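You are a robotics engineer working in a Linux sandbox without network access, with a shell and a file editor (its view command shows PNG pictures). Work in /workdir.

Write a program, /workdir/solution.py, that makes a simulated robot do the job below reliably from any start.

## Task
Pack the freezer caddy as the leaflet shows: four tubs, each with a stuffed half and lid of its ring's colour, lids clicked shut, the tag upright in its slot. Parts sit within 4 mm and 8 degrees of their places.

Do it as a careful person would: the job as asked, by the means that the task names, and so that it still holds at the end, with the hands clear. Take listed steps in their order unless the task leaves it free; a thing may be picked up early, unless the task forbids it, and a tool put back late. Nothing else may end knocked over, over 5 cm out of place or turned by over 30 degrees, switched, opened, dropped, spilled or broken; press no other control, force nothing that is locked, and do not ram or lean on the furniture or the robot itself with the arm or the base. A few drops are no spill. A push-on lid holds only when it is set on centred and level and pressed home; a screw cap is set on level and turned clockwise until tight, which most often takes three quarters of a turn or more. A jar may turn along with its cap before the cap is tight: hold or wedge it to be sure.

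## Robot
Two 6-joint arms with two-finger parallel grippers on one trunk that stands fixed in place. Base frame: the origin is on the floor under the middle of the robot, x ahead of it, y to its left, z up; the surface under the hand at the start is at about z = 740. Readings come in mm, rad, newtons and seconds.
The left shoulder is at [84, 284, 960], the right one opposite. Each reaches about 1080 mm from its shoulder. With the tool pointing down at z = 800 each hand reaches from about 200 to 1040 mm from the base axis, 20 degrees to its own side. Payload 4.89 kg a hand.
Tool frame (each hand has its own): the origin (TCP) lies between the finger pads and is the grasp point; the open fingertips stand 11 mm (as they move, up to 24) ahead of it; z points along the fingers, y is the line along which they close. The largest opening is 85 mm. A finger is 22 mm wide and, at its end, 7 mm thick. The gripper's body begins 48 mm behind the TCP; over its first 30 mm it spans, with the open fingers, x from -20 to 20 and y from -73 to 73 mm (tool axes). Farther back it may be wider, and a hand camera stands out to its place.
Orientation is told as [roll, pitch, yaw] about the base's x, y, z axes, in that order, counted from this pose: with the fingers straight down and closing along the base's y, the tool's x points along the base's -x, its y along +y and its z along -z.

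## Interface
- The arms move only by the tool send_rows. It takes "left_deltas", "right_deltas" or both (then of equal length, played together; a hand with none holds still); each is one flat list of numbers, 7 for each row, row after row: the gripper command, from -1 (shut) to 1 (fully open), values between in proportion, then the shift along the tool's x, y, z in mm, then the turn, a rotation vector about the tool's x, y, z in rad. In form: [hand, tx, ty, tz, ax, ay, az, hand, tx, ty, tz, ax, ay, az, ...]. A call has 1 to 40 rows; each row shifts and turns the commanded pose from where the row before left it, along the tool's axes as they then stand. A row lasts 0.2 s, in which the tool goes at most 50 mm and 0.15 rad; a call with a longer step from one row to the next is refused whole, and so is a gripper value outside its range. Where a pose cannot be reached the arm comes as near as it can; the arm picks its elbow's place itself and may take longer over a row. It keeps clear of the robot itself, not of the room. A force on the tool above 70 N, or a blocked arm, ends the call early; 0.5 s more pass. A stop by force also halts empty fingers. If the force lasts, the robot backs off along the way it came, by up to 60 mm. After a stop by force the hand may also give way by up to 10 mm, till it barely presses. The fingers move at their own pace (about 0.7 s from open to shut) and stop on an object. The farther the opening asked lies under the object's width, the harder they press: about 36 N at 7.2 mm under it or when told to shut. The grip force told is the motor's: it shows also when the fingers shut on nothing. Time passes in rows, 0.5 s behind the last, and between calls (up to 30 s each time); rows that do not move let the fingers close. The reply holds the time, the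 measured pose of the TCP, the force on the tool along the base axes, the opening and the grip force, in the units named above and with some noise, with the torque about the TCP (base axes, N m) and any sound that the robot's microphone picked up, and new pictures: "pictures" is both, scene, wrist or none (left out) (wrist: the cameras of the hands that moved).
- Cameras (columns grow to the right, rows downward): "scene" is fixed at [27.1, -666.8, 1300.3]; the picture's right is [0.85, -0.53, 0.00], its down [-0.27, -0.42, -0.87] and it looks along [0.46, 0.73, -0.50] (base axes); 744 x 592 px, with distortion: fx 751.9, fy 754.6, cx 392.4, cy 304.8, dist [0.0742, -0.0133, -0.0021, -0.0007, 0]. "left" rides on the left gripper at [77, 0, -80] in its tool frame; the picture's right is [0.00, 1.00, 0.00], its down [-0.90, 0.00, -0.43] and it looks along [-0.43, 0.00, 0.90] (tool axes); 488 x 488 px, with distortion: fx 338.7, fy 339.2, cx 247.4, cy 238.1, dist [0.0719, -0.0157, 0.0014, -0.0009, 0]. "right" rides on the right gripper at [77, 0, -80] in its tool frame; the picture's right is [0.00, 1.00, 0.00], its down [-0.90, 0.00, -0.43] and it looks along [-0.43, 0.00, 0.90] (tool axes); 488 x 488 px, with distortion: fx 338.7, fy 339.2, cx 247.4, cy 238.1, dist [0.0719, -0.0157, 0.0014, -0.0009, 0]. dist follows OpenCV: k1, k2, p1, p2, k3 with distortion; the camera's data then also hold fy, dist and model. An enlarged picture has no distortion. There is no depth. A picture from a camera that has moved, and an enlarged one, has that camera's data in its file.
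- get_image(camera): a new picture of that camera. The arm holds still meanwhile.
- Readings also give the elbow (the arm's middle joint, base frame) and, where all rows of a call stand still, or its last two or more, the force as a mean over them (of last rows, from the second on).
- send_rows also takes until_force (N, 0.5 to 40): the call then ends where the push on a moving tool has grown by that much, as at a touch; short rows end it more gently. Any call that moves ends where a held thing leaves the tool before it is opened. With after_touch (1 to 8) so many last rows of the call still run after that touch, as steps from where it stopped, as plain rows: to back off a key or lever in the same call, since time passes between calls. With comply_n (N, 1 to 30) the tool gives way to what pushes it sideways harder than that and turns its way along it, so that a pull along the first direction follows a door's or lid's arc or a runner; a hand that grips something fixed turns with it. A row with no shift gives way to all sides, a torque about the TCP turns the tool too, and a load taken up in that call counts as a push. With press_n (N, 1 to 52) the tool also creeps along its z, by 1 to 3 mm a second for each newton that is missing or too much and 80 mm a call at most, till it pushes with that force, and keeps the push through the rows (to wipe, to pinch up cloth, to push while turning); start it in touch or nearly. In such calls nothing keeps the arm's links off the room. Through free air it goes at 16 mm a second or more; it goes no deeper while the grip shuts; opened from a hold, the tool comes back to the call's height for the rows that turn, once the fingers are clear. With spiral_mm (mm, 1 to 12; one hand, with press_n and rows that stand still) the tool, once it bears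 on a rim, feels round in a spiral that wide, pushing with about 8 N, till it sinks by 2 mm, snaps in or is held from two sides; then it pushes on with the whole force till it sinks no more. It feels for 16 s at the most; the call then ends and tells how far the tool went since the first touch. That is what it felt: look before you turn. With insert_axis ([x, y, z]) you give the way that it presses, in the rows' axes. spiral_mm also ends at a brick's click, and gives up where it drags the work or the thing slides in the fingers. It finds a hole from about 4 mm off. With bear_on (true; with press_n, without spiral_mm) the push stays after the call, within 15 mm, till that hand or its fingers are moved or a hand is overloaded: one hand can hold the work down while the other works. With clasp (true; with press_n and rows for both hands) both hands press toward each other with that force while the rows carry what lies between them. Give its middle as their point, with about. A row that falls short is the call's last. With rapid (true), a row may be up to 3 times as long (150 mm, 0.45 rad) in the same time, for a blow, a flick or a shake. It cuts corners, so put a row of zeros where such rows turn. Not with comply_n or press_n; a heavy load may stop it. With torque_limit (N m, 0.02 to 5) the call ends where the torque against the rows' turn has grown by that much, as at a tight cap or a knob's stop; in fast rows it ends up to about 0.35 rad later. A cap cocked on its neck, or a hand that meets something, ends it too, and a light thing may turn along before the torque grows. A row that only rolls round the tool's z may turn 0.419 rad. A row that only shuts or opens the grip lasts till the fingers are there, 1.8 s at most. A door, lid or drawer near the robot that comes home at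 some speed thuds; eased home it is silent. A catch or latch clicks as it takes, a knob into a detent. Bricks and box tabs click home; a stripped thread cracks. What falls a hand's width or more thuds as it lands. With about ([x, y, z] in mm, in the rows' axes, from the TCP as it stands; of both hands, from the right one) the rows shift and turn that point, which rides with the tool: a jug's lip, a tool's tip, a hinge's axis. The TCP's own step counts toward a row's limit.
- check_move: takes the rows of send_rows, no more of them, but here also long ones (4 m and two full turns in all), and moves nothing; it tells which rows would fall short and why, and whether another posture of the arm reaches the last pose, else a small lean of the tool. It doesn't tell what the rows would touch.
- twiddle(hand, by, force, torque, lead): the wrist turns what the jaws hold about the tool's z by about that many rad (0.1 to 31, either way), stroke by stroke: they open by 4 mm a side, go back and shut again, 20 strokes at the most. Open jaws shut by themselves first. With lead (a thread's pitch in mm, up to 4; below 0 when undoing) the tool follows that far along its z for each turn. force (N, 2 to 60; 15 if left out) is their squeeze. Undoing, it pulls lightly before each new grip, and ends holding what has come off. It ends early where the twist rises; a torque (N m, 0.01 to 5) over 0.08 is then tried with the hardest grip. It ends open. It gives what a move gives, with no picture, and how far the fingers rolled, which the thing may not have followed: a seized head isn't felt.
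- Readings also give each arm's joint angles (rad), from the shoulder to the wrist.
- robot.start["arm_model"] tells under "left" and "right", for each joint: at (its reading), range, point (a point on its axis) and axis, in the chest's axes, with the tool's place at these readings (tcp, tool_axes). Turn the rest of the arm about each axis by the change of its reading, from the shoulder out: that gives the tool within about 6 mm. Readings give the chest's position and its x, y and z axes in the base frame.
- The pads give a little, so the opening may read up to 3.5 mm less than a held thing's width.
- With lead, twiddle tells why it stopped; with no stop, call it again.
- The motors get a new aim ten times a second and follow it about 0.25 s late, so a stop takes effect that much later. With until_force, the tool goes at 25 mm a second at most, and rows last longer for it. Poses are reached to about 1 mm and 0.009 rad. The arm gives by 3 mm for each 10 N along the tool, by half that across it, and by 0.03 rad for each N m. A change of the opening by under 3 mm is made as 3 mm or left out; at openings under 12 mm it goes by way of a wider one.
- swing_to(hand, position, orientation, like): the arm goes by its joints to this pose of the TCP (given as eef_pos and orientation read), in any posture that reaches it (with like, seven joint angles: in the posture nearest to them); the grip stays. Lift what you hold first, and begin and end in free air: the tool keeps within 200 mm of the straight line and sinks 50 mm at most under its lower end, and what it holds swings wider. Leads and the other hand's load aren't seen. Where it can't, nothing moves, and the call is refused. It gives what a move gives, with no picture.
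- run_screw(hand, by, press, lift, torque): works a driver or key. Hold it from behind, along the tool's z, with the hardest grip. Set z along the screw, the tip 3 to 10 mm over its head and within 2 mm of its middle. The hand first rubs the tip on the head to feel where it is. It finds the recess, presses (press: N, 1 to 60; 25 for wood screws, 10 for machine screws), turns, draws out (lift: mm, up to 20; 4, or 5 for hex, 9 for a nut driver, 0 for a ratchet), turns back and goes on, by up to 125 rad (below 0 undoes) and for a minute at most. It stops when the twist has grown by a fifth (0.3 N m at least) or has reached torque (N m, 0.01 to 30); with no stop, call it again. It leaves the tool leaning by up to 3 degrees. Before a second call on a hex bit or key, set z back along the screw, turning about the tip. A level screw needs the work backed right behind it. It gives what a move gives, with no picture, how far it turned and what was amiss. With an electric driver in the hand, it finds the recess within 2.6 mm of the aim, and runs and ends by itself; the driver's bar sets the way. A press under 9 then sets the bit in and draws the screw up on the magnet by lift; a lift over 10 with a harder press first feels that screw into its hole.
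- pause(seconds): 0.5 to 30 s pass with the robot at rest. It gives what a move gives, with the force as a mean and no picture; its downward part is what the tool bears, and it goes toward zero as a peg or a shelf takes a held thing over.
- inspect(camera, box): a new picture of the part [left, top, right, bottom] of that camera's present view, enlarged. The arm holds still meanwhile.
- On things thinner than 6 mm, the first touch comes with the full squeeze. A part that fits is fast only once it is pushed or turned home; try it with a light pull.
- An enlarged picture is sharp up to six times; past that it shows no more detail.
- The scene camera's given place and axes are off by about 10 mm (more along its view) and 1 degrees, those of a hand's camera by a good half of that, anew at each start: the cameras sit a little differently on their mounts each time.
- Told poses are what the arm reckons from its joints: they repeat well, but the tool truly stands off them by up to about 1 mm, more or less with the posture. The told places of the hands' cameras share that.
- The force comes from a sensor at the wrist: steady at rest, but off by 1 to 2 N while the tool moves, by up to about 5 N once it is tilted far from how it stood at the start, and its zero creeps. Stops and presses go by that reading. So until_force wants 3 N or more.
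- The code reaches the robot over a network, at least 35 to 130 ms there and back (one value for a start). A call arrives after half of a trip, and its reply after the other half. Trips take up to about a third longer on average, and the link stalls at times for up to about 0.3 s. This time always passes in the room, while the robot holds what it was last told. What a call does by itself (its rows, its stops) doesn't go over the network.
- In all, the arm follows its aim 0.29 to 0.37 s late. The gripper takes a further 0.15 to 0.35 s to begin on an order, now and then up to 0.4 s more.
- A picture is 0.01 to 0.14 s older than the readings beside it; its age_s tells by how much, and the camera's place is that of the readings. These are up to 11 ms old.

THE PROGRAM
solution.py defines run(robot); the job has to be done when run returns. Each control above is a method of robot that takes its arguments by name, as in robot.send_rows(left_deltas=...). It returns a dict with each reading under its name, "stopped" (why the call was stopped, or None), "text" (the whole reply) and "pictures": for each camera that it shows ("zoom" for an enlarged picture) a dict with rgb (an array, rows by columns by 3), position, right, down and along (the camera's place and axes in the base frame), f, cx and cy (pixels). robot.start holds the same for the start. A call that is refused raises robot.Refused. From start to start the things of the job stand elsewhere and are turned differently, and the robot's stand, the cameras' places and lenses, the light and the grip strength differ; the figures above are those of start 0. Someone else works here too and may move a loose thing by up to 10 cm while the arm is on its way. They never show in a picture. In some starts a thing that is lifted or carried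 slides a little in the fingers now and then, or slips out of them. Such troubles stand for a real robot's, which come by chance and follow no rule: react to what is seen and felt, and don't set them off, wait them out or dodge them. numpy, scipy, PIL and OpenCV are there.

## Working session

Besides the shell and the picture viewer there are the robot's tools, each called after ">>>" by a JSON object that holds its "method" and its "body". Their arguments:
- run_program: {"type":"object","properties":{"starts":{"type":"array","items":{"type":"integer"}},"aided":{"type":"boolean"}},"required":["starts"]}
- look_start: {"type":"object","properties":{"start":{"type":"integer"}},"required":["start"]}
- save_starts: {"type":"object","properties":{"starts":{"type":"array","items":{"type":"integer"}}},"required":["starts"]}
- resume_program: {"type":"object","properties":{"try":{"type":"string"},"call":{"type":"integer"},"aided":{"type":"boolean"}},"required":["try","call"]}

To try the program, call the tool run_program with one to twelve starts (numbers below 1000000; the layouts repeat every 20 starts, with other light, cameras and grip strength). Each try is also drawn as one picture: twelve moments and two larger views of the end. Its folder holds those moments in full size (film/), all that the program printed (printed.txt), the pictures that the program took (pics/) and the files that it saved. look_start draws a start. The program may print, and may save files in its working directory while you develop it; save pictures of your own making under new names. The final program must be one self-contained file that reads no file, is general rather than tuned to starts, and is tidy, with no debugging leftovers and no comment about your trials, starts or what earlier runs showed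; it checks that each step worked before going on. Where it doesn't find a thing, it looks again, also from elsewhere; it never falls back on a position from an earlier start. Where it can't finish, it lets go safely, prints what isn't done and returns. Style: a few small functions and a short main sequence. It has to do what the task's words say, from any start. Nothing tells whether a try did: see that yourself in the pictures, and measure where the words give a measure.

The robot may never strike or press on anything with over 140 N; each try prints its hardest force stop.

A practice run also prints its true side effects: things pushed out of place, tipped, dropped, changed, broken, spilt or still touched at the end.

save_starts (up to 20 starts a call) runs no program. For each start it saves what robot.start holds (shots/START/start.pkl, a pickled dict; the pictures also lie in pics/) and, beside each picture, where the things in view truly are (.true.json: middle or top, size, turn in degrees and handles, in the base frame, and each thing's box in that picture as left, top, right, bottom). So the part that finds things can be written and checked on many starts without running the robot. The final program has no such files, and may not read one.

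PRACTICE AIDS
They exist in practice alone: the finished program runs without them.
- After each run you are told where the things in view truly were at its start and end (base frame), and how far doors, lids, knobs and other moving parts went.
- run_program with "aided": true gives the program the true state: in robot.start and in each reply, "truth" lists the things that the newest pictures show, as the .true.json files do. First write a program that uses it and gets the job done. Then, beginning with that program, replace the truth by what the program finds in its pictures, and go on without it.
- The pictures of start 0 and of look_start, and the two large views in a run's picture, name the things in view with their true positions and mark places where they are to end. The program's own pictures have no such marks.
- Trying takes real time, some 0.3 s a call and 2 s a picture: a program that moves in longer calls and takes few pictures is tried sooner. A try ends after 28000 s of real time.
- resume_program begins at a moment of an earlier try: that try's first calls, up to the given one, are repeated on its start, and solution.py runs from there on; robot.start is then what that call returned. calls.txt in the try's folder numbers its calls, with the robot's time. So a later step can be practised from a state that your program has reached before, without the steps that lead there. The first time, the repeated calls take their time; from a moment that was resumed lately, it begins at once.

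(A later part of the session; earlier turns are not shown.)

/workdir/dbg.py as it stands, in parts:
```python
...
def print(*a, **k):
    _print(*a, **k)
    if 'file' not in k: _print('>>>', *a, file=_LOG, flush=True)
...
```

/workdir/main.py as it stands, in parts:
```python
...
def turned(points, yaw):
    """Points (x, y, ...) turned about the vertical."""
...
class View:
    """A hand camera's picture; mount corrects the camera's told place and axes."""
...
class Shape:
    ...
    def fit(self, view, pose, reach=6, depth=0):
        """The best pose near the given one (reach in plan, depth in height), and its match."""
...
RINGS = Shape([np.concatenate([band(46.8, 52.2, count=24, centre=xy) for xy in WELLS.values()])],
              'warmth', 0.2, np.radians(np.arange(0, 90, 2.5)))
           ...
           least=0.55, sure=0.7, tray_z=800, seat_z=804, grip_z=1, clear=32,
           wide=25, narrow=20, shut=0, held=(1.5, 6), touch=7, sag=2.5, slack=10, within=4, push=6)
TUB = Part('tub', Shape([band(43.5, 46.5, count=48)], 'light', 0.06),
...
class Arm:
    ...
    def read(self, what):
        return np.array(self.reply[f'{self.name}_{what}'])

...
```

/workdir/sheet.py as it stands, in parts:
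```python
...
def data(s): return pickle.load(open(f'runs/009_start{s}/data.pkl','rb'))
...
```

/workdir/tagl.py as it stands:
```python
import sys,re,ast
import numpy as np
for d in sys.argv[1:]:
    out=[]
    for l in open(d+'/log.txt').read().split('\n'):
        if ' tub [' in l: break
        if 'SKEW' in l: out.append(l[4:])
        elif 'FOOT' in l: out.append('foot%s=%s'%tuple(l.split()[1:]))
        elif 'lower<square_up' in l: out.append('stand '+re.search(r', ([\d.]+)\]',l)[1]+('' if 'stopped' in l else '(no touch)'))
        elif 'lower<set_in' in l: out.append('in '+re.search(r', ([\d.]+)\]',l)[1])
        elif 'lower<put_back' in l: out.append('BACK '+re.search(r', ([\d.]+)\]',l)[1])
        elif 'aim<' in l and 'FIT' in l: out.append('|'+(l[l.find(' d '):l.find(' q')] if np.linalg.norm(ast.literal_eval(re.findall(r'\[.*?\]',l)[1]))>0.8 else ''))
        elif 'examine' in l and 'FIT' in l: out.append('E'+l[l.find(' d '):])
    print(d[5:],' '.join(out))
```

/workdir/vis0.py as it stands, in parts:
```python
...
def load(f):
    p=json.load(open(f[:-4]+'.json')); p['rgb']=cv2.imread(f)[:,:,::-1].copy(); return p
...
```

View /workdir/my/v7.png

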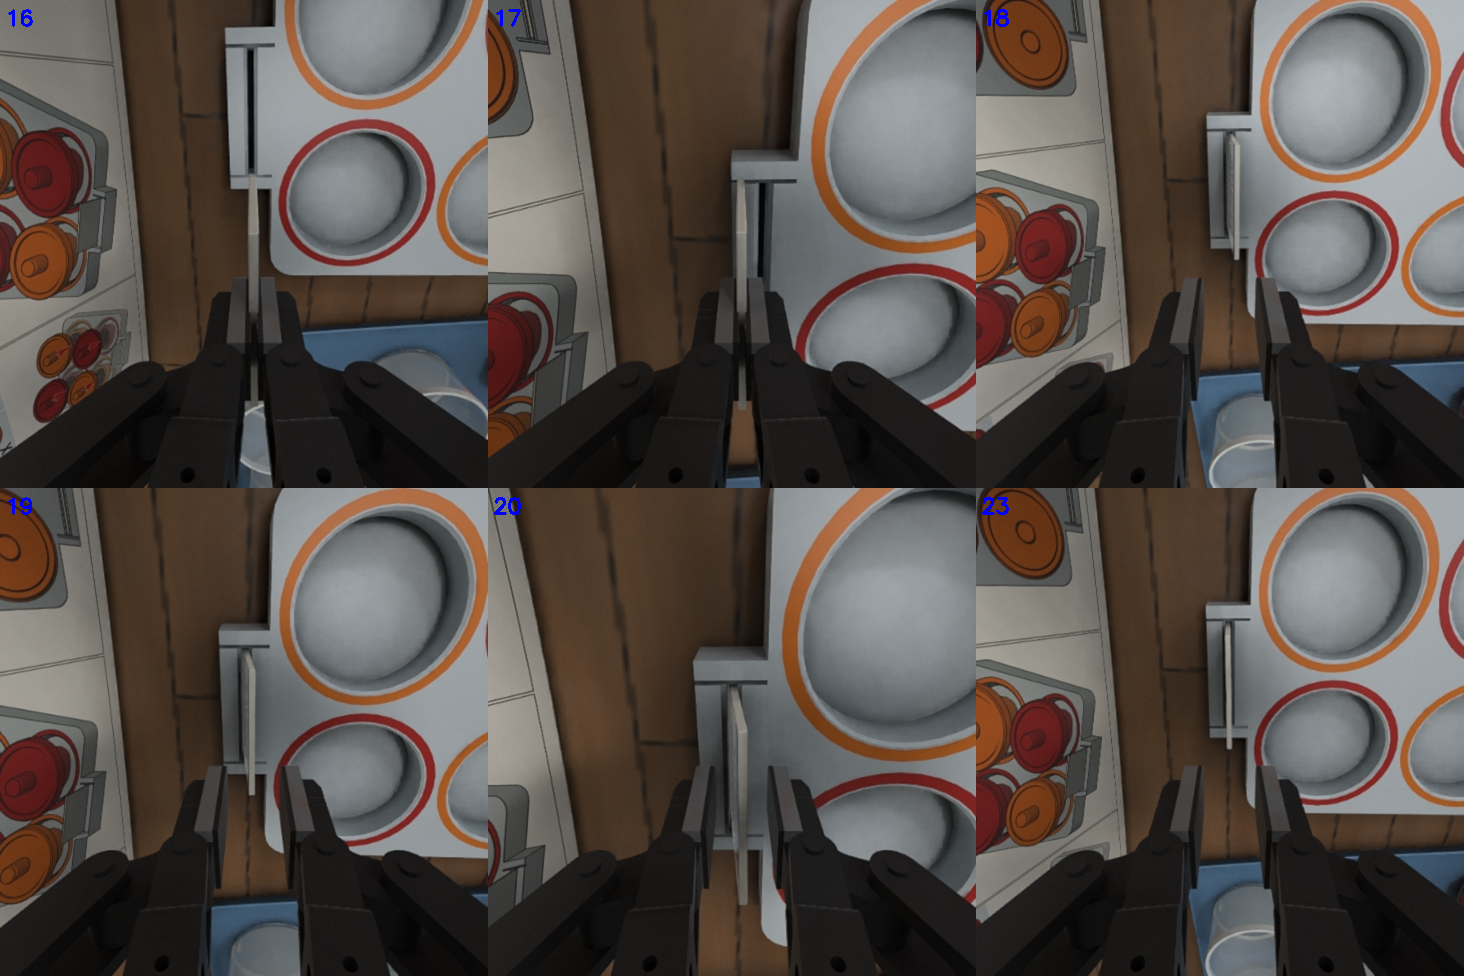

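```bash
cd /workdir && python3 - <<'EOF'
import pickle, numpy as np, glob
from main import *
for d in sorted(glob.glob('runs/018_*')):
    D=pickle.load(open(d+'/data.pkl','rb'))
    out=[]
    for i in range(15,len(D)):
        e=D[i]; v=View(e['pic'],e['mount'])
        p,s=RINGS.fit(v,D[15]['caddy'])
        out.append(f"{i}:{e['tag'][:4]} {turned((p-D[15]['caddy'])[:2],-p[3]).round(1).tolist()} {s:.2f}")
    print(d[-3:],' | '.join(out))
EOF
```

```text
103 15:look [0.0, 0.0] 1.00 | 16:look [0.1, -0.2] 1.00 | 17:squa [0.0, -0.1] 0.71 | 18:look [-0.1, 0.1] 0.95 | 19:pick [-0.0, -0.0] 0.90 | 20:pick [0.0, 0.0] 0.59 | 21:look [-0.0, 2.5] 1.00 | 22:squa [-0.1, 2.3] 0.71 | 23:look [-0.1, 2.3] 0.95
108 15:look [0.2, 0.0] 1.00 | 16:look [-0.2, -0.3] 1.00 | 17:squa [0.1, -0.6] 0.66 | 18:look [0.0, 0.1] 0.95
223 15:look [0.1, -0.0] 1.00 | 16:look [-0.0, 0.4] 1.00 | 17:squa [0.2, 0.1] 0.82 | 18:look [-0.1, -0.1] 0.96
t25 15:look [-0.4, -0.2] 1.00 | 16:look [-0.1, -0.1] 1.00 | 17:squa [-0.3, -0.1] 0.77 | 18:look [-0.1, 0.0] 0.95
t26 15:look [0.3, -0.1] 1.00 | 16:look [0.2, -0.0] 1.00 | 17:squa [0.2, -0.0] 0.65 | 18:look [0.1, -0.0] 0.93
t27 15:look [-0.3, -0.0] 1.00 | 16:look [-0.1, 0.0] 1.00 | 17:squa [-0.4, -0.4] 0.83 | 18:look [-0.2, 0.0] 0.98
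t29 15:look [0.3, 0.1] 1.00 | 16:look [-0.1, 0.1] 1.00 | 17:squa [0.0, -0.5] 0.76 | 18:look [-0.1, -0.0] 0.94
t37 15:look [-0.5, 0.1] 1.00 | 16:look [-0.2, 0.2] 1.00 | 17:squa [-0.7, -0.2] 0.88 | 18:look [-0.4, 0.1] 0.98
```

```bash
cd /workdir && python3 - <<'EOF'
s=open('main.py').read()
s=s.replace("held=(1.5, 6), touch=7, sag=2.5, slack=10, within=4, push=6)","held=(1.5, 6), touch=7, sag=2.5, slack=10, within=5.5,\n           push=6)")
open('main.py','w').write(s)
EOF
awk 'length>100' main.py; cp main.py my/main_v4.py; cat main.py dbg.py > solution.py
```

```text
(no output)
```

>>> {"method": "run_program", "body": {"starts": [301,302,303,305,306,307,308,309,310,311,312,317]}}

```text
start 301: the program ran to its end; ended at 544 s after 394 calls; force stops 0; side effects: none; picture: runs/019_start301/film.png
truly, at the start (base frame, mm): freezer caddy middle [601.0, -21.0, 753.0], turned -85.0 degrees; freezer tub middle [682.0, 323.0, 770.0], turned -90.0 degrees; red stuffed half middle [458.0, 341.0, 763.0], turned 8.0 degrees; freezer tub middle [681.0, 199.0, 770.0], turned -90.0 degrees; orange stuffed half middle [475.0, -253.0, 763.0], turned -2.0 degrees; freezer tub middle [562.0, 324.0, 770.0], turned -90.0 degrees; orange stuffed half middle [457.0, 185.0, 763.0], turned -9.0 degrees; freezer tub middle [561.0, 200.0, 770.0], turned -90.0 degrees; red stuffed half middle [485.0, -400.0, 763.0], turned 9.0 degrees; freezer tag middle [484.0, -326.0, 772.0], turned 4.0 degrees; red tub lid middle [700.0, -251.0, 759.0], turned -86.0 degrees; orange tub lid middle [580.0, -258.0, 759.0], turned -86.0 degrees; orange tub lid middle [588.0, -382.0, 759.0], turned -86.0 degrees; red tub lid middle [708.0, -374.0, 759.0], turned -86.0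 degrees; grey lid tray middle [596.0, -319.0, 749.0], turned -86.0 degrees; blue tub tray middle [573.0, 262.0, 746.0], turned -90.0 degrees
truly, at the end (base frame, mm): freezer caddy middle [602.0, -21.0, 753.0], turned -85.0 degrees; freezer tub middle [567.0, -79.0, 771.0], turned -92.0 degrees; red stuffed half middle [667.0, 38.0, 768.0], turned -85.0 degrees; freezer tub middle [559.0, 31.0, 771.0], turned -61.0 degrees; freezer tub middle [667.0, 39.0, 771.0], turned -89.0 degrees; freezer tub middle [676.0, -71.0, 771.0], turned -91.0 degrees; red tub lid middle [667.0, 39.0, 805.0], turned -86.0 degrees; orange tub lid middle [676.0, -71.0, 805.0], turned -87.0 degrees; orange tub lid middle [559.0, 31.0, 805.0], turned -86.0 degrees; red tub lid middle [567.0, -79.0, 805.0], turned -84.0 degrees
Missed the tub; looking again.
The caddy is packed.

start 302: the program ran to its end; ended at 505 s after 388 calls; force stops 0; side effects: none; picture: runs/019_start302/film.png
truly, at the start (base frame, mm): freezer caddy middle [486.0, 124.0, 753.0], turned -91.0 degrees; freezer tub middle [556.0, 533.0, 770.0], turned -83.0 degrees; red stuffed half middle [332.0, 520.0, 763.0], turned 15.0 degrees; freezer tub middle [572.0, 410.0, 770.0], turned -83.0 degrees; orange stuffed half middle [380.0, -114.0, 763.0], turned -5.0 degrees; freezer tub middle [437.0, 517.0, 770.0], turned -83.0 degrees; orange stuffed half middle [352.0, 365.0, 763.0], turned -2.0 degrees; freezer tub middle [453.0, 394.0, 770.0], turned -83.0 degrees; red stuffed half middle [382.0, -263.0, 763.0], turned 6.0 degrees; freezer tag middle [385.0, -188.0, 772.0], turned 1.0 degrees; red tub lid middle [604.0, -123.0, 759.0], turned -89.0 degrees; orange tub lid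 middle [484.0, -125.0, 759.0], turned -89.0 degrees; orange tub lid middle [486.0, -249.0, 759.0], turned -89.0 degrees; red tub lid middle [606.0, -247.0, 759.0], turned -89.0 degrees; grey lid tray middle [497.0, -187.0, 749.0], turned -89.0 degrees; blue tub tray middle [457.0, 457.0, 746.0], turned -83.0 degrees
truly, at the end (base frame, mm): freezer caddy middle [486.0, 124.0, 753.0], turned -91.0 degrees; freezer tub middle [553.0, 177.0, 771.0], turned -82.0 degrees; red stuffed half middle [553.0, 177.0, 768.0], turned -90.0 degrees; freezer tub middle [447.0, 68.0, 771.0], turned -82.0 degrees; freezer tub middle [553.0, 68.0, 771.0], turned -68.0 degrees; freezer tub middle [447.0, 179.0, 771.0], turned -82.0 degrees; red tub lid middle [447.0, 68.0, 805.0], turned -89.0 degrees; orange tub lid middle [553.0, 68.0, 805.0], turned -90.0 degrees; blue tub tray middle [457.0, 457.0, 746.0], turned -83.0 degrees; grey lid tray middle [497.0, -187.0, 749.0], turned -89.0 degrees
The caddy is packed.

start 303: the program ran to its end; ended at 533 s after 386 calls; force stops 0; side effects: none; picture: runs/019_start303/film.png
truly, at the start (base frame, mm): freezer caddy middle [604.0, 124.0, 753.0], turned 94.0 degrees; freezer tub middle [650.0, 509.0, 770.0], turned -81.0 degrees; red stuffed half middle [427.0, 489.0, 763.0], turned 17.0 degrees; freezer tub middle [670.0, 387.0, 770.0], turned -81.0 degrees; orange stuffed half middle [471.0, -114.0, 763.0], turned -1.0 degrees; freezer tub middle [532.0, 490.0, 770.0], turned -81.0 degrees; orange stuffed half middle [452.0, 335.0, 763.0], turned 0.0 degrees; freezer tub middle [552.0, 367.0, 770.0], turned -81.0 degrees; red stuffed half middle [483.0, -261.0, 763.0], turned 10.0 degrees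; freezer tag middle [481.0, -187.0, 772.0], turned 5.0 degrees; red tub lid middle [695.0, -106.0, 759.0], turned -85.0 degrees; orange tub lid middle [575.0, -117.0, 759.0], turned -85.0 degrees; orange tub lid middle [586.0, -240.0, 759.0], turned -85.0 degrees; red tub lid middle [706.0, -230.0, 759.0], turned -85.0 degrees; blue tub tray middle [554.0, 431.0, 746.0], turned -81.0 degrees; grey lid tray middle [593.0, -177.0, 749.0], turned -85.0 degrees
truly, at the end (base frame, mm): freezer caddy middle [604.0, 124.0, 753.0], turned 94.0 degrees; freezer tub middle [646.0, 71.0, 771.0], turned -66.0 degrees; red stuffed half middle [542.0, 62.0, 768.0], turned -85.0 degrees; freezer tub middle [641.0, 180.0, 771.0], turned -81.0 degrees; orange stuffed half middle [646.0, 71.0, 768.0], turned 94.0 degrees; freezer tub middle [541.0, 64.0, 771.0], turned -67.0 degrees; orange stuffed half middle [531.0, 172.0, 768.0], turned -86.0 degrees; freezer tub middle [531.0, 173.0, 771.0], turned -80.0 degrees; red stuffed half middle [641.0, 180.0, 768.0], turned 93.0 degrees; freezer tag middle [715.0, 132.0, 776.0], turned 94.0 degrees; red tub lid middle [641.0, 180.0, 805.0], turned -84.0 degrees; orange tub lid middle [531.0, 173.0, 805.0], turned -85.0 degrees; orange tub lid middle [646.0, 71.0, 805.0], turned -85.0 degrees; red tub lid middle [541.0, 64.0, 805.0], turned -84.0 degrees; grey lid tray middle [593.0, -177.0, 749.0], turned -85.0 degrees
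The caddy is packed.

start 305: the program ran to its end; ended at 526 s after 394 calls; force stops 0; side effects: none; picture: runs/019_start305/film.png
truly, at the start (base frame, mm): freezer caddy middle [541.0, 68.0, 753.0], turned -88.0 degrees; freezer tub middle [652.0, 467.0, 770.0], turned -79.0 degrees; red stuffed half middle [429.0, 441.0, 763.0], turned 19.0 degrees; freezer tub middle [690.0, 319.0, 770.0], turned -124.0 degrees; orange stuffed half middle [458.0, -181.0, 763.0], turned 1.0 degrees; freezer tub middle [534.0, 445.0, 770.0], turned -79.0 degrees; orange stuffed half middle [458.0, 288.0, 763.0], turned 2.0 degrees; freezer tub middle [557.0, 323.0, 770.0], turned -79.0 degrees; red stuffed half middle [453.0, -340.0, 764.0], turned -17.0 degrees; freezer tag middle [470.0, -254.0, 772.0], turned 7.0 degrees; red tub lid middle [681.0, -166.0, 759.0], turned -83.0 degrees; orange tub lid middle [562.0, -180.0, 759.0], turned -83.0 degrees; orange tub lid middle [577.0, -303.0, 759.0], turned -83.0 degrees; red tub lid middle [696.0, -289.0, 759.0], turned -83.0 degrees; grey lid tray middle [581.0, -240.0, 749.0], turned -83.0 degrees; blue tub tray middle [558.0, 386.0, 746.0], turned -79.0 degrees
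truly, at the end (base frame, mm): freezer caddy middle [541.0, 68.0, 753.0], turned -88.0 degrees; freezer tub middle [499.0, 121.0, 771.0], turned -79.0 degrees; red stuffed half middle [609.0, 125.0, 768.0], turned -89.0 degrees; freezer tub middle [504.0, 10.0, 771.0], turned -125.0 degrees; freezer tub middle [612.0, 15.0, 771.0], turned -80.0 degrees; orange stuffed half middle [613.0, 13.0, 768.0], turned -88.0 degrees; freezer tub middle [608.0, 126.0, 771.0], turned -64.0 degrees; freezer tag middle [431.0, 64.0, 776.0], turned 92.0 degrees; red tub lid middle [608.0, 126.0, 805.0], turned -83.0 degrees; orange tub lid middle [612.0, 15.0, 805.0], turned -84.0 degrees; orange tub lid middle [499.0, 121.0, 805.0], turned -83.0 degrees; red tub lid middle [504.0, 10.0, 805.0], turned -83.0 degrees; blue tub tray middle [558.0, 386.0, 746.0], turned -79.0 degrees; grey lid tray middle [581.0, -240.0, 749.0], turned -83.0 degrees
Missed the half; looking again.
The caddy is packed.

start 306: the program ran to its end; ended at 521 s after 399 calls; force stops 0; side effects: none; picture: runs/019_start306/film.png
truly, at the start (base frame, mm): freezer caddy middle [611.0, 135.0, 753.0], turned -77.0 degrees; freezer tub middle [739.0, 530.0, 770.0], turned -90.0 degrees; red stuffed half middle [515.0, 548.0, 763.0], turned 8.0 degrees; freezer tub middle [738.0, 406.0, 770.0], turned -90.0 degrees; orange stuffed half middle [508.0, -123.0, 763.0], turned -1.0 degrees; freezer tub middle [619.0, 531.0, 770.0], turned -90.0 degrees; orange stuffed half middle [514.0, 392.0, 763.0], turned -9.0 degrees; freezer tub middle [618.0, 407.0, 770.0], turned -90.0 degrees; red stuffed half middle [522.0, -271.0, 763.0], turned 10.0 degrees; freezer tag middle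 [519.0, -197.0, 772.0], turned 5.0 degrees; red tub lid middle [732.0, -114.0, 759.0], turned -85.0 degrees; orange tub lid middle [613.0, -126.0, 759.0], turned -85.0 degrees; orange tub lid middle [625.0, -249.0, 759.0], turned -85.0 degrees; red tub lid middle [744.0, -238.0, 759.0], turned -85.0 degrees; grey lid tray middle [631.0, -186.0, 749.0], turned -85.0 degrees; blue tub tray middle [630.0, 469.0, 746.0], turned -90.0 degrees
truly, at the end (base frame, mm): freezer caddy middle [612.0, 135.0, 753.0], turned -77.0 degrees; freezer tub middle [585.0, 73.0, 771.0], turned -90.0 degrees; red stuffed half middle [665.0, 202.0, 768.0], turned -77.0 degrees; freezer tub middle [560.0, 180.0, 771.0], turned -62.0 degrees; freezer tub middle [691.0, 96.0, 771.0], turned -90.0 degrees; freezer tub middle [665.0, 204.0, 771.0], turned -63.0 degrees; freezer tag middle [504.0, 112.0, 776.0], turned 103.0 degrees; red tub lid middle [585.0, 73.0, 805.0], turned -84.0 degrees; orange tub lid middle [691.0, 96.0, 805.0], turned -84.0 degrees; orange tub lid middle [560.0, 180.0, 805.0], turned -84.0 degrees; red tub lid middle [665.0, 204.0, 805.0], turned -84.0 degrees; grey lid tray middle [631.0, -186.0, 749.0], turned -85.0 degrees; blue tub tray middle [630.0, 469.0, 746.0], turned -90.0 degrees
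The caddy is packed.

start 307: the program ran to its end; ended at 533 s after 403 calls; force stops 0; side effects: none; picture: runs/019_start307/film.png
truly, at the start (base frame, mm): freezer caddy middle [516.0, 223.0, 753.0], turned -93.0 degrees; freezer tub middle [642.0, 562.0, 770.0], turned -93.0 degrees; red stuffed half middle [419.0, 590.0, 763.0], turned 5.0 degrees; freezer tub middle [635.0, 438.0, 770.0], turned -93.0 degrees; orange stuffed half middle [429.0, -60.0, 763.0], turned -5.0 degrees; freezer tub middle [522.0, 568.0, 770.0], turned -93.0 degrees; orange stuffed half middle [411.0, 434.0, 763.0], turned -12.0 degrees; freezer tub middle [516.0, 445.0, 770.0], turned -93.0 degrees; red stuffed half middle [406.0, -229.0, 763.0], turned 88.0 degrees; freezer tag middle [434.0, -134.0, 772.0], turned 1.0 degrees; red tub lid middle [654.0, -69.0, 759.0], turned -89.0 degrees; orange tub lid middle [534.0, -71.0, 759.0], turned -89.0 degrees; orange tub lid middle [535.0, -195.0, 759.0], turned -89.0 degrees; red tub lid middle [655.0, -193.0, 759.0], turned -89.0 degrees; blue tub tray middle [531.0, 506.0, 746.0], turned -93.0 degrees; grey lid tray middle [546.0, -133.0, 749.0], turned -89.0 degrees
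truly, at the end (base frame, mm): freezer caddy middle [516.0, 223.0, 753.0], turned -93.0 degrees; freezer tub middle [473.0, 171.0, 771.0], turned -94.0 degrees; red stuffed half middle [588.0, 274.0, 768.0], turned -93.0 degrees; freezer tub middle [479.0, 280.0, 771.0], turned -92.0 degrees; freezer tub middle [581.0, 164.0, 771.0], turned -93.0 degrees; freezer tub middle [587.0, 274.0, 771.0], turned -64.0 degrees; freezer tag middle [406.0, 229.0, 776.0], turned 87.0 degrees; red tub lid middle [587.0, 274.0, 805.0], turned -89.0 degrees; orange tub lid middle [581.0, 164.0, 805.0], turned -89.0 degrees; orange tub lid middle [479.0, 280.0, 805.0], turned -89.0 degrees; red tub lid middle [473.0, 171.0, 805.0], turned -90.0 degrees; grey lid tray middle [546.0, -133.0, 749.0], turned -89.0 degrees
The caddy is packed.

start 308: the program ran to its end; ended at 519 s after 374 calls; force stops 0; side effects: none; picture: runs/019_start308/film.png
truly, at the start (base frame, mm): freezer caddy middle [591.0, 162.0, 753.0], turned -84.0 degrees; freezer tub middle [644.0, 553.0, 770.0], turned -79.0 degrees; red stuffed half middle [421.0, 525.0, 763.0], turned 19.0 degrees; freezer tub middle [681.0, 407.0, 770.0], turned -106.0 degrees; orange stuffed half middle [461.0, -127.0, 763.0], turned -1.0 degrees; freezer tub middle [527.0, 530.0, 770.0], turned -79.0 degrees; orange stuffed half middle [452.0, 372.0, 763.0], turned 2.0 degrees; freezer tub middle [551.0, 408.0, 770.0], turned -79.0 degrees; red stuffed half middle [474.0, -275.0, 763.0], turned 10.0 degrees; freezer tag middle [471.0, -200.0, 772.0], turned 5.0 degrees; red tub lid middle [685.0, -119.0, 759.0], turned -85.0 degrees; orange tub lid middle [565.0, -130.0, 759.0], turned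 -85.0 degrees; orange tub lid middle [577.0, -253.0, 759.0], turned -85.0 degrees; red tub lid middle [696.0, -243.0, 759.0], turned -85.0 degrees; grey lid tray middle [583.0, -190.0, 749.0], turned -85.0 degrees; blue tub tray middle [550.0, 471.0, 746.0], turned -79.0 degrees
truly, at the end (base frame, mm): freezer caddy middle [591.0, 162.0, 753.0], turned -84.0 degrees; freezer tub middle [546.0, 214.0, 771.0], turned -79.0 degrees; red stuffed half middle [652.0, 223.0, 768.0], turned -83.0 degrees; freezer tub middle [558.0, 102.0, 771.0], turned -107.0 degrees; freezer tub middle [652.0, 223.0, 771.0], turned -78.0 degrees; orange stuffed half middle [665.0, 113.0, 768.0], turned -85.0 degrees; freezer tub middle [665.0, 114.0, 771.0], turned -79.0 degrees; freezer tag middle [481.0, 151.0, 776.0], turned 96.0 degrees; red tub lid middle [558.0, 102.0, 805.0], turned -84.0 degrees; orange tub lid middle [665.0, 114.0, 805.0], turned -85.0 degrees; orange tub lid middle [546.0, 214.0, 805.0], turned -85.0 degrees; red tub lid middle [652.0, 223.0, 805.0], turned -84.0 degrees; grey lid tray middle [583.0, -190.0, 749.0], turned -85.0 degrees
The caddy is packed.

start 309: the program ran to its end; ended at 526 s after 394 calls; force stops 0; side effects: none; picture: runs/019_start309/film.png
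truly, at the start (base frame, mm): freezer caddy middle [561.0, 12.0, 753.0], turned -90.0 degrees; freezer tub middle [689.0, 421.0, 770.0], turned 63.0 degrees; red stuffed half middle [455.0, 432.0, 763.0], turned 6.0 degrees; freezer tub middle [675.0, 286.0, 770.0], turned -92.0 degrees; orange stuffed half middle [454.0, -238.0, 763.0], turned 2.0 degrees; freezer tub middle [558.0, 414.0, 770.0], turned -92.0 degrees; orange stuffed half middle [450.0, 276.0, 763.0], turned -11.0 degrees; freezer tub middle [555.0, 290.0, 770.0], turned -92.0 degrees; red stuffed half middle [475.0, -385.0, 763.0], turned 13.0 degrees; freezer tag middle [468.0, -311.0, 772.0], turned 8.0 degrees; red tub lid middle [677.0, -218.0, 759.0], turned -82.0 degrees; orange tub lid middle [558.0, -235.0, 759.0], turned -82.0 degrees; orange tub lid middle [576.0, -358.0, 759.0], turned -82.0 degrees; red tub lid middle [695.0, -340.0, 759.0], turned -82.0 degrees; blue tub tray middle [569.0, 351.0, 746.0], turned -92.0 degrees; grey lid tray middle [579.0, -295.0, 749.0], turned -82.0 degrees
truly, at the end (base frame, mm): freezer caddy middle [561.0, 12.0, 753.0], turned -90.0 degrees; freezer tub middle [521.0, -44.0, 771.0], turned 63.0 degrees; red stuffed half middle [628.0, 68.0, 768.0], turned -90.0 degrees; freezer tub middle [523.0, 66.0, 771.0], turned -90.0 degrees; freezer tub middle [628.0, -43.0, 771.0], turned -94.0 degrees; freezer tub middle [629.0, 68.0, 771.0], turned -63.0 degrees; freezer tag middle [451.0, 13.0, 776.0], turned 90.0 degrees; red tub lid middle [521.0, -44.0, 805.0], turned -81.0 degrees; orange tub lid middle [628.0, -43.0, 805.0], turned -79.0 degrees; orange tub lid middle [523.0, 66.0, 805.0], turned -81.0 degrees; red tub lid middle [629.0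, 68.0, 805.0], turned -82.0 degrees; blue tub tray middle [569.0, 351.0, 746.0], turned -92.0 degrees; grey lid tray middle [579.0, -295.0, 749.0], turned -82.0 degrees
Missed the half; looking again.
The caddy is packed.

start 310: the program ran to its end; ended at 520 s after 405 calls; force stops 0; side effects: none; picture: runs/019_start310/film.png
truly, at the start (base frame, mm): freezer caddy middle [435.0, 47.0, 753.0], turned -94.0 degrees; freezer tub middle [563.0, 441.0, 770.0], turned -83.0 degrees; red stuffed half middle [338.0, 431.0, 763.0], turned 15.0 degrees; freezer tub middle [577.0, 318.0, 770.0], turned -83.0 degrees; orange stuffed half middle [375.0, -202.0, 763.0], turned -2.0 degrees; freezer tub middle [443.0, 427.0, 770.0], turned -83.0 degrees; orange stuffed half middle [356.0, 276.0, 763.0], turned -2.0 degrees; freezer tub middle [458.0, 304.0, 770.0], turned -83.0 degrees; red stuffed half middle [385.0, -350.0, 763.0], turned 9.0 degrees; freezer tag middle [384.0, -276.0, 772.0], turned 4.0 degrees; red tub lid middle [600.0, -201.0, 759.0], turned -86.0 degrees; orange tub lid middle [480.0, -208.0, 759.0], turned -86.0 degrees; orange tub lid middle [488.0, -332.0, 759.0], turned -86.0 degrees; red tub lid middle [608.0, -324.0, 759.0], turned -86.0 degrees; grey lid tray middle [496.0, -269.0, 749.0], turned -86.0 degrees; blue tub tray middle [463.0, 367.0, 746.0], turned -83.0 degrees
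truly, at the end (base frame, mm): freezer caddy middle [435.0, 47.0, 753.0], turned -94.0 degrees; freezer tub middle [393.0, -5.0, 771.0], turned -84.0 degrees; red stuffed half middle [507.0, 95.0, 768.0], turned -93.0 degrees; freezer tub middle [399.0, 105.0, 771.0], turned -54.0 degrees; orange stuffed half middle [398.0, 106.0, 768.0], turned 83.0 degrees; freezer tub middle [500.0, -14.0, 771.0], turned -85.0 degrees; orange stuffed half middle [500.0, -15.0, 768.0], turned -92.0 degrees; freezer tub middle [508.0, 95.0, 771.0], turned -53.0 degrees; red stuffed half middle [393.0, -5.0, 768.0], turned 82.0 degrees; freezer tag middle [325.0, 57.0, 776.0], turned 86.0 degrees; red tub lid middle [393.0, -5.0, 805.0], turned -83.0 degrees; orange tub lid middle [500.0, -14.0, 805.0], turned -86.0 degrees; orange tub lid middle [399.0, 105.0, 805.0], turned -86.0 degrees; red tub lid middle [508.0, 95.0, 805.0], turned -87.0 degrees; blue tub tray middle [463.0, 367.0, 746.0], turned -83.0 degrees; grey lid tray middle [496.0, -269.0, 749.0], turned -86.0 degrees
Missed the half; looking again.
The caddy is packed.

start 311: the program ran to its end; ended at 549 s after 405 calls; force stops 0; side effects: none; picture: runs/019_start311/film.png
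truly, at the start (base frame, mm): freezer caddy middle [540.0, 34.0, 753.0], turned -83.0 degrees; freezer tub middle [659.0, 390.0, 770.0], turned -87.0 degrees; red stuffed half middle [434.0, 394.0, 763.0], turned 11.0 degrees; freezer tub middle [665.0, 266.0, 770.0], turned -87.0 degrees; orange stuffed half middle [468.0, -203.0, 763.0], turned 0.0 degrees; freezer tub middle [539.0, 384.0, 770.0], turned -87.0 degrees; orange stuffed half middle [442.0, 238.0, 763.0], turned -6.0 degrees; freezer tub middle [545.0, 260.0, 770.0], turned -87.0 degrees; red stuffed half middle [483.0, -351.0, 763.0], turned 11.0 degrees; freezer tag middle [479.0, -276.0, 772.0], turned 6.0 degrees; red tub lid middle [692.0, -193.0, 759.0], turned -84.0 degrees; orange tub lid middle [572.0, -205.0, 759.0], turned -84.0 degrees; orange tub lid middle [585.0, -328.0, 759.0], turned -84.0 degrees; red tub lid middle [704.0, -316.0, 759.0], turned -84.0 degrees; grey lid tray middle [591.0, -265.0, 749.0], turned -84.0 degrees; blue tub tray middle [554.0, 322.0, 746.0], turned -87.0 degrees
truly, at the end (base frame, mm): freezer caddy middle [540.0, 34.0, 753.0], turned -83.0 degrees; freezer tub middle [495.0, 85.0, 771.0], turned -88.0 degrees; red stuffed half middle [601.0, 97.0, 768.0], turned -82.0 degrees; freezer tub middle [508.0, -25.0, 771.0], turned -87.0 degrees; orange stuffed half middle [495.0, 87.0, 768.0], turned 96.0 degrees; freezer tub middle [602.0, 98.0, 771.0], turned -89.0 degrees; orange stuffed half middle [615.0, -13.0, 768.0], turned -82.0 degrees; freezer tub middle [615.0, -12.0, 771.0], turned -87.0 degrees; red stuffed half middle [508.0, -24.0, 768.0], turned 96.0 degrees; freezer tag middle [431.0, 22.0, 776.0], turned 97.0 degrees; red tub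 lid middle [508.0, -25.0, 805.0], turned -85.0 degrees; orange tub lid middle [495.0, 85.0, 805.0], turned -84.0 degrees; orange tub lid middle [615.0, -12.0, 805.0], turned -84.0 degrees; red tub lid middle [602.0, 98.0, 805.0], turned -84.0 degrees; grey lid tray middle [591.0, -265.0, 749.0], turned -84.0 degrees
The tag did not go home; trying again.
The caddy is packed.

start 312: the program ran to its end; ended at 521 s after 414 calls; force stops 0; side effects: none; picture: runs/019_start312/film.png
truly, at the start (base frame, mm): freezer caddy middle [585.0, 137.0, 753.0], turned 94.0 degrees; freezer tub middle [647.0, 535.0, 770.0], turned -78.0 degrees; red stuffed half middle [424.0, 505.0, 763.0], turned 20.0 degrees; freezer tub middle [672.0, 414.0, 770.0], turned -78.0 degrees; orange stuffed half middle [476.0, -103.0, 763.0], turned -2.0 degrees; freezer tub middle [529.0, 510.0, 770.0], turned -78.0 degrees; orange stuffed half middle [456.0, 352.0, 763.0], turned 3.0 degrees; freezer tub middle [555.0, 389.0, 770.0], turned -78.0 degrees; red stuffed half middle [485.0, -250.0, 763.0], turned 9.0 degrees; freezer tag middle [484.0, -176.0, 772.0], turned 4.0 degrees; red tub lid middle [700.0, -101.0, 759.0], turned -86.0 degrees; orange tub lid middle [580.0, -108.0, 759.0], turned -86.0 degrees; orange tub lid middle [588.0, -232.0, 759.0], turned -86.0 degrees; red tub lid middle [708.0, -224.0, 759.0], turned -86.0 degrees; blue tub tray middle [554.0, 452.0, 746.0], turned -78.0 degrees; grey lid tray middle [596.0, -169.0, 749.0], turned -86.0 degrees
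truly, at the end (base frame, mm): freezer caddy middle [586.0, 137.0, 753.0], turned 94.0 degrees; freezer tub middle [631.0, 84.0, 771.0], turned -65.0 degrees; freezer tub middle [622.0, 195.0, 771.0], turned -78.0 degrees; freezer tub middle [523.0, 77.0, 771.0], turned -66.0 degrees; orange stuffed half middle [515.0, 187.0, 768.0], turned -86.0 degrees; freezer tub middle [515.0, 188.0, 771.0], turned -77.0 degrees; freezer tag middle [696.0, 144.0, 776.0], turned 93.0 degrees; red tub lid middle [523.0, 77.0, 805.0], turned -86.0 degrees; orange tub lid middle [515.0, 188.0, 805.0], turned -86.0 degrees; orange tub lid middle [631.0, 84.0, 805.0], turned -86.0 degrees; red tub lid middle [622.0, 195.0, 805.0], turned -86.0 degrees; blue tub tray middle [554.0, 452.0, 746.0], turned -78.0 degrees; grey lid tray middle [596.0, -169.0, 749.0], turned -86.0 degrees
Missed the half; looking again.
The caddy is packed.

start 317: the program ran to its end; ended at 523 s after 392 calls; force stops 0; side effects: none; picture: runs/019_start317/film.png
truly, at the start (base frame, mm): freezer caddy middle [504.0, 90.0, 753.0], turned -86.0 degrees; freezer tub middle [596.0, 459.0, 770.0], turned -84.0 degrees; red stuffed half middle [371.0, 453.0, 763.0], turned 14.0 degrees; freezer tub middle [616.0, 347.0, 770.0], turned -3.0 degrees; orange stuffed half middle [426.0, -159.0, 763.0], turned -3.0 degrees; freezer tub middle [477.0, 447.0, 770.0], turned -84.0 degrees; orange stuffed half middle [387.0, 298.0, 763.0], turned -3.0 degrees; freezer tub middle [489.0, 324.0, 770.0], turned -84.0 degrees; red stuffed half middle [433.0, -307.0, 763.0], turned 8.0 degrees; freezer tag middle [433.0, -233.0, 772.0], turned 3.0 degrees; red tub lid middle [650.0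, -161.0, 759.0], turned -87.0 degrees; orange tub lid middle [530.0, -167.0, 759.0], turned -87.0 degrees; orange tub lid middle [536.0, -291.0, 759.0], turned -87.0 degrees; red tub lid middle [656.0, -285.0, 759.0], turned -87.0 degrees; grey lid tray middle [545.0, -228.0, 749.0], turned -87.0 degrees; blue tub tray middle [495.0, 387.0, 746.0], turned -84.0 degrees
truly, at the end (base frame, mm): freezer caddy middle [504.0, 90.0, 753.0], turned -86.0 degrees; freezer tub middle [462.0, 142.0, 771.0], turned -84.0 degrees; red stuffed half middle [567.0, 148.0, 768.0], turned -86.0 degrees; freezer tub middle [469.0, 32.0, 771.0], turned -4.0 degrees; freezer tub middle [568.0, 150.0, 771.0], turned -85.0 degrees; freezer tub middle [577.0, 38.0, 771.0], turned -85.0 degrees; freezer tag middle [394.0, 83.0, 776.0], turned 94.0 degrees; red tub lid middle [469.0, 32.0, 805.0], turned -87.0 degrees; orange tub lid middle [577.0, 38.0, 805.0], turned -87.0 degrees; orange tub lid middle [462.0, 142.0, 805.0], turned -87.0 degrees; red tub lid middle [568.0, 150.0, 805.0], turned -87.0 degrees; grey lid tray middle [545.0, -228.0, 749.0], turned -87.0 degrees
The caddy is packed.
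```

```bash
cd /workdir; python3 tagl.py runs/019_*; cat summ.py | head -40
```

```text
019_start301 | in 805.1 E d [0.5, 1.2, 0.0] -0.1 q 0.97
019_start302 | in 804.3 E d [-0.2, 0.8, 0.0] -0.2 q 0.96
019_start303 | in 805.1 E d [-0.1, 0.3, 0.0] -0.1 q 0.86
019_start305 | in 805.2 E d [0.0, 0.1, 0.0] -0.5 q 0.96
019_start306 | in 805.6 E d [0.6, 1.7, 0.0] -0.0 q 0.96
019_start307 | in 805.2 E d [0.7, 0.4, 0.0] 0.1 q 0.96
019_start308 | in 805.2 E d [-0.2, -0.0, 0.0] 0.1 q 0.96
019_start309 | in 804.6 E d [-0.2, 0.4, 0.0] -0.2 q 0.97
019_start310 | in 805.0 E d [0.1, 1.2, 0.0] -0.3 q 0.96
019_start311 | in 822.4 in 822.1 | stand 823.6 in 804.5 E d [0.6, 0.8, 0.0] 0.1 q 0.97
019_start312 | in 804.5 E d [0.0, 0.4, 0.0] -0.2 q 0.97
019_start317 | in 804.9 E d [-0.1, 0.1, 0.0] 0.4 q 0.95
import sys,re,glob,ast,collections
import numpy as np
for d in sys.argv[1:]:
    L=open(d+'/log.txt').read().split('\n')
    print('==',d)
    q=collections.defaultdict(list); ex=[]; other=[]
    for i,l in enumerate(L):
        m=re.match(r'\s+FIT (\d+) (\S+) (\S+) (\[.*?\]) (\S+) d (\[.*?\]) (\S+) q (\S+)',l)
        if m:
            n,who,name,p,yaw,dd,dy,s=m.groups(); dd=ast.literal_eval(dd); s=float(s); who=who.split('<')[0]
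            if who=='pick': who='pick2' if 'lower<pick' in L[i-1] else 'pick1'
            if who in('find','take','find_caddy'): continue
            q[who,name].append(s)
            if who=='examine': ex.append(f"{name[:2]}:{np.hypot(*dd[:2]):.1f}"+(f"/{float(dy):.0f}" if name in('half','tag') else ''))
            elif np.linalg.norm(dd)>2.6 or (name=='half' and who!='pick1' and abs(float(dy))>3): other.append(f'{i}: {who} {name} d{dd} {dy} q{s}')
        elif 'MOUNT' in l: print(l)
        elif l.startswith('>>>'): other.append(f'{i}: {l}')
        elif 'stopped' in l and 'lower<set_in' not in l or 'short' in l or ('heard' in l and 'press<' not in l): other.append(f'{i}: '+l[:60]+' ... '+l[l.rfind(' op '):])
    print('  min q:',' '.join(f'{a}/{b}={min(v)}' for (a,b),v in q.items()))
    print('  end:',' '.join(ex),'snaps',sum('snap' in l for l in L),'touches',sum('lower<set_in' in l for l in L))
    hf=[float(l.split(' op ')[1].split()[1]) for l in L if ' op ' in l and 49<float(l.split(' op ')[1].split()[0])<52 and ('aim<' in l or 'line_up<' in l)]
    print('  half grip',min(hf,default=0),max(hf,default=0))
    for o in other: print('  ',o)
```

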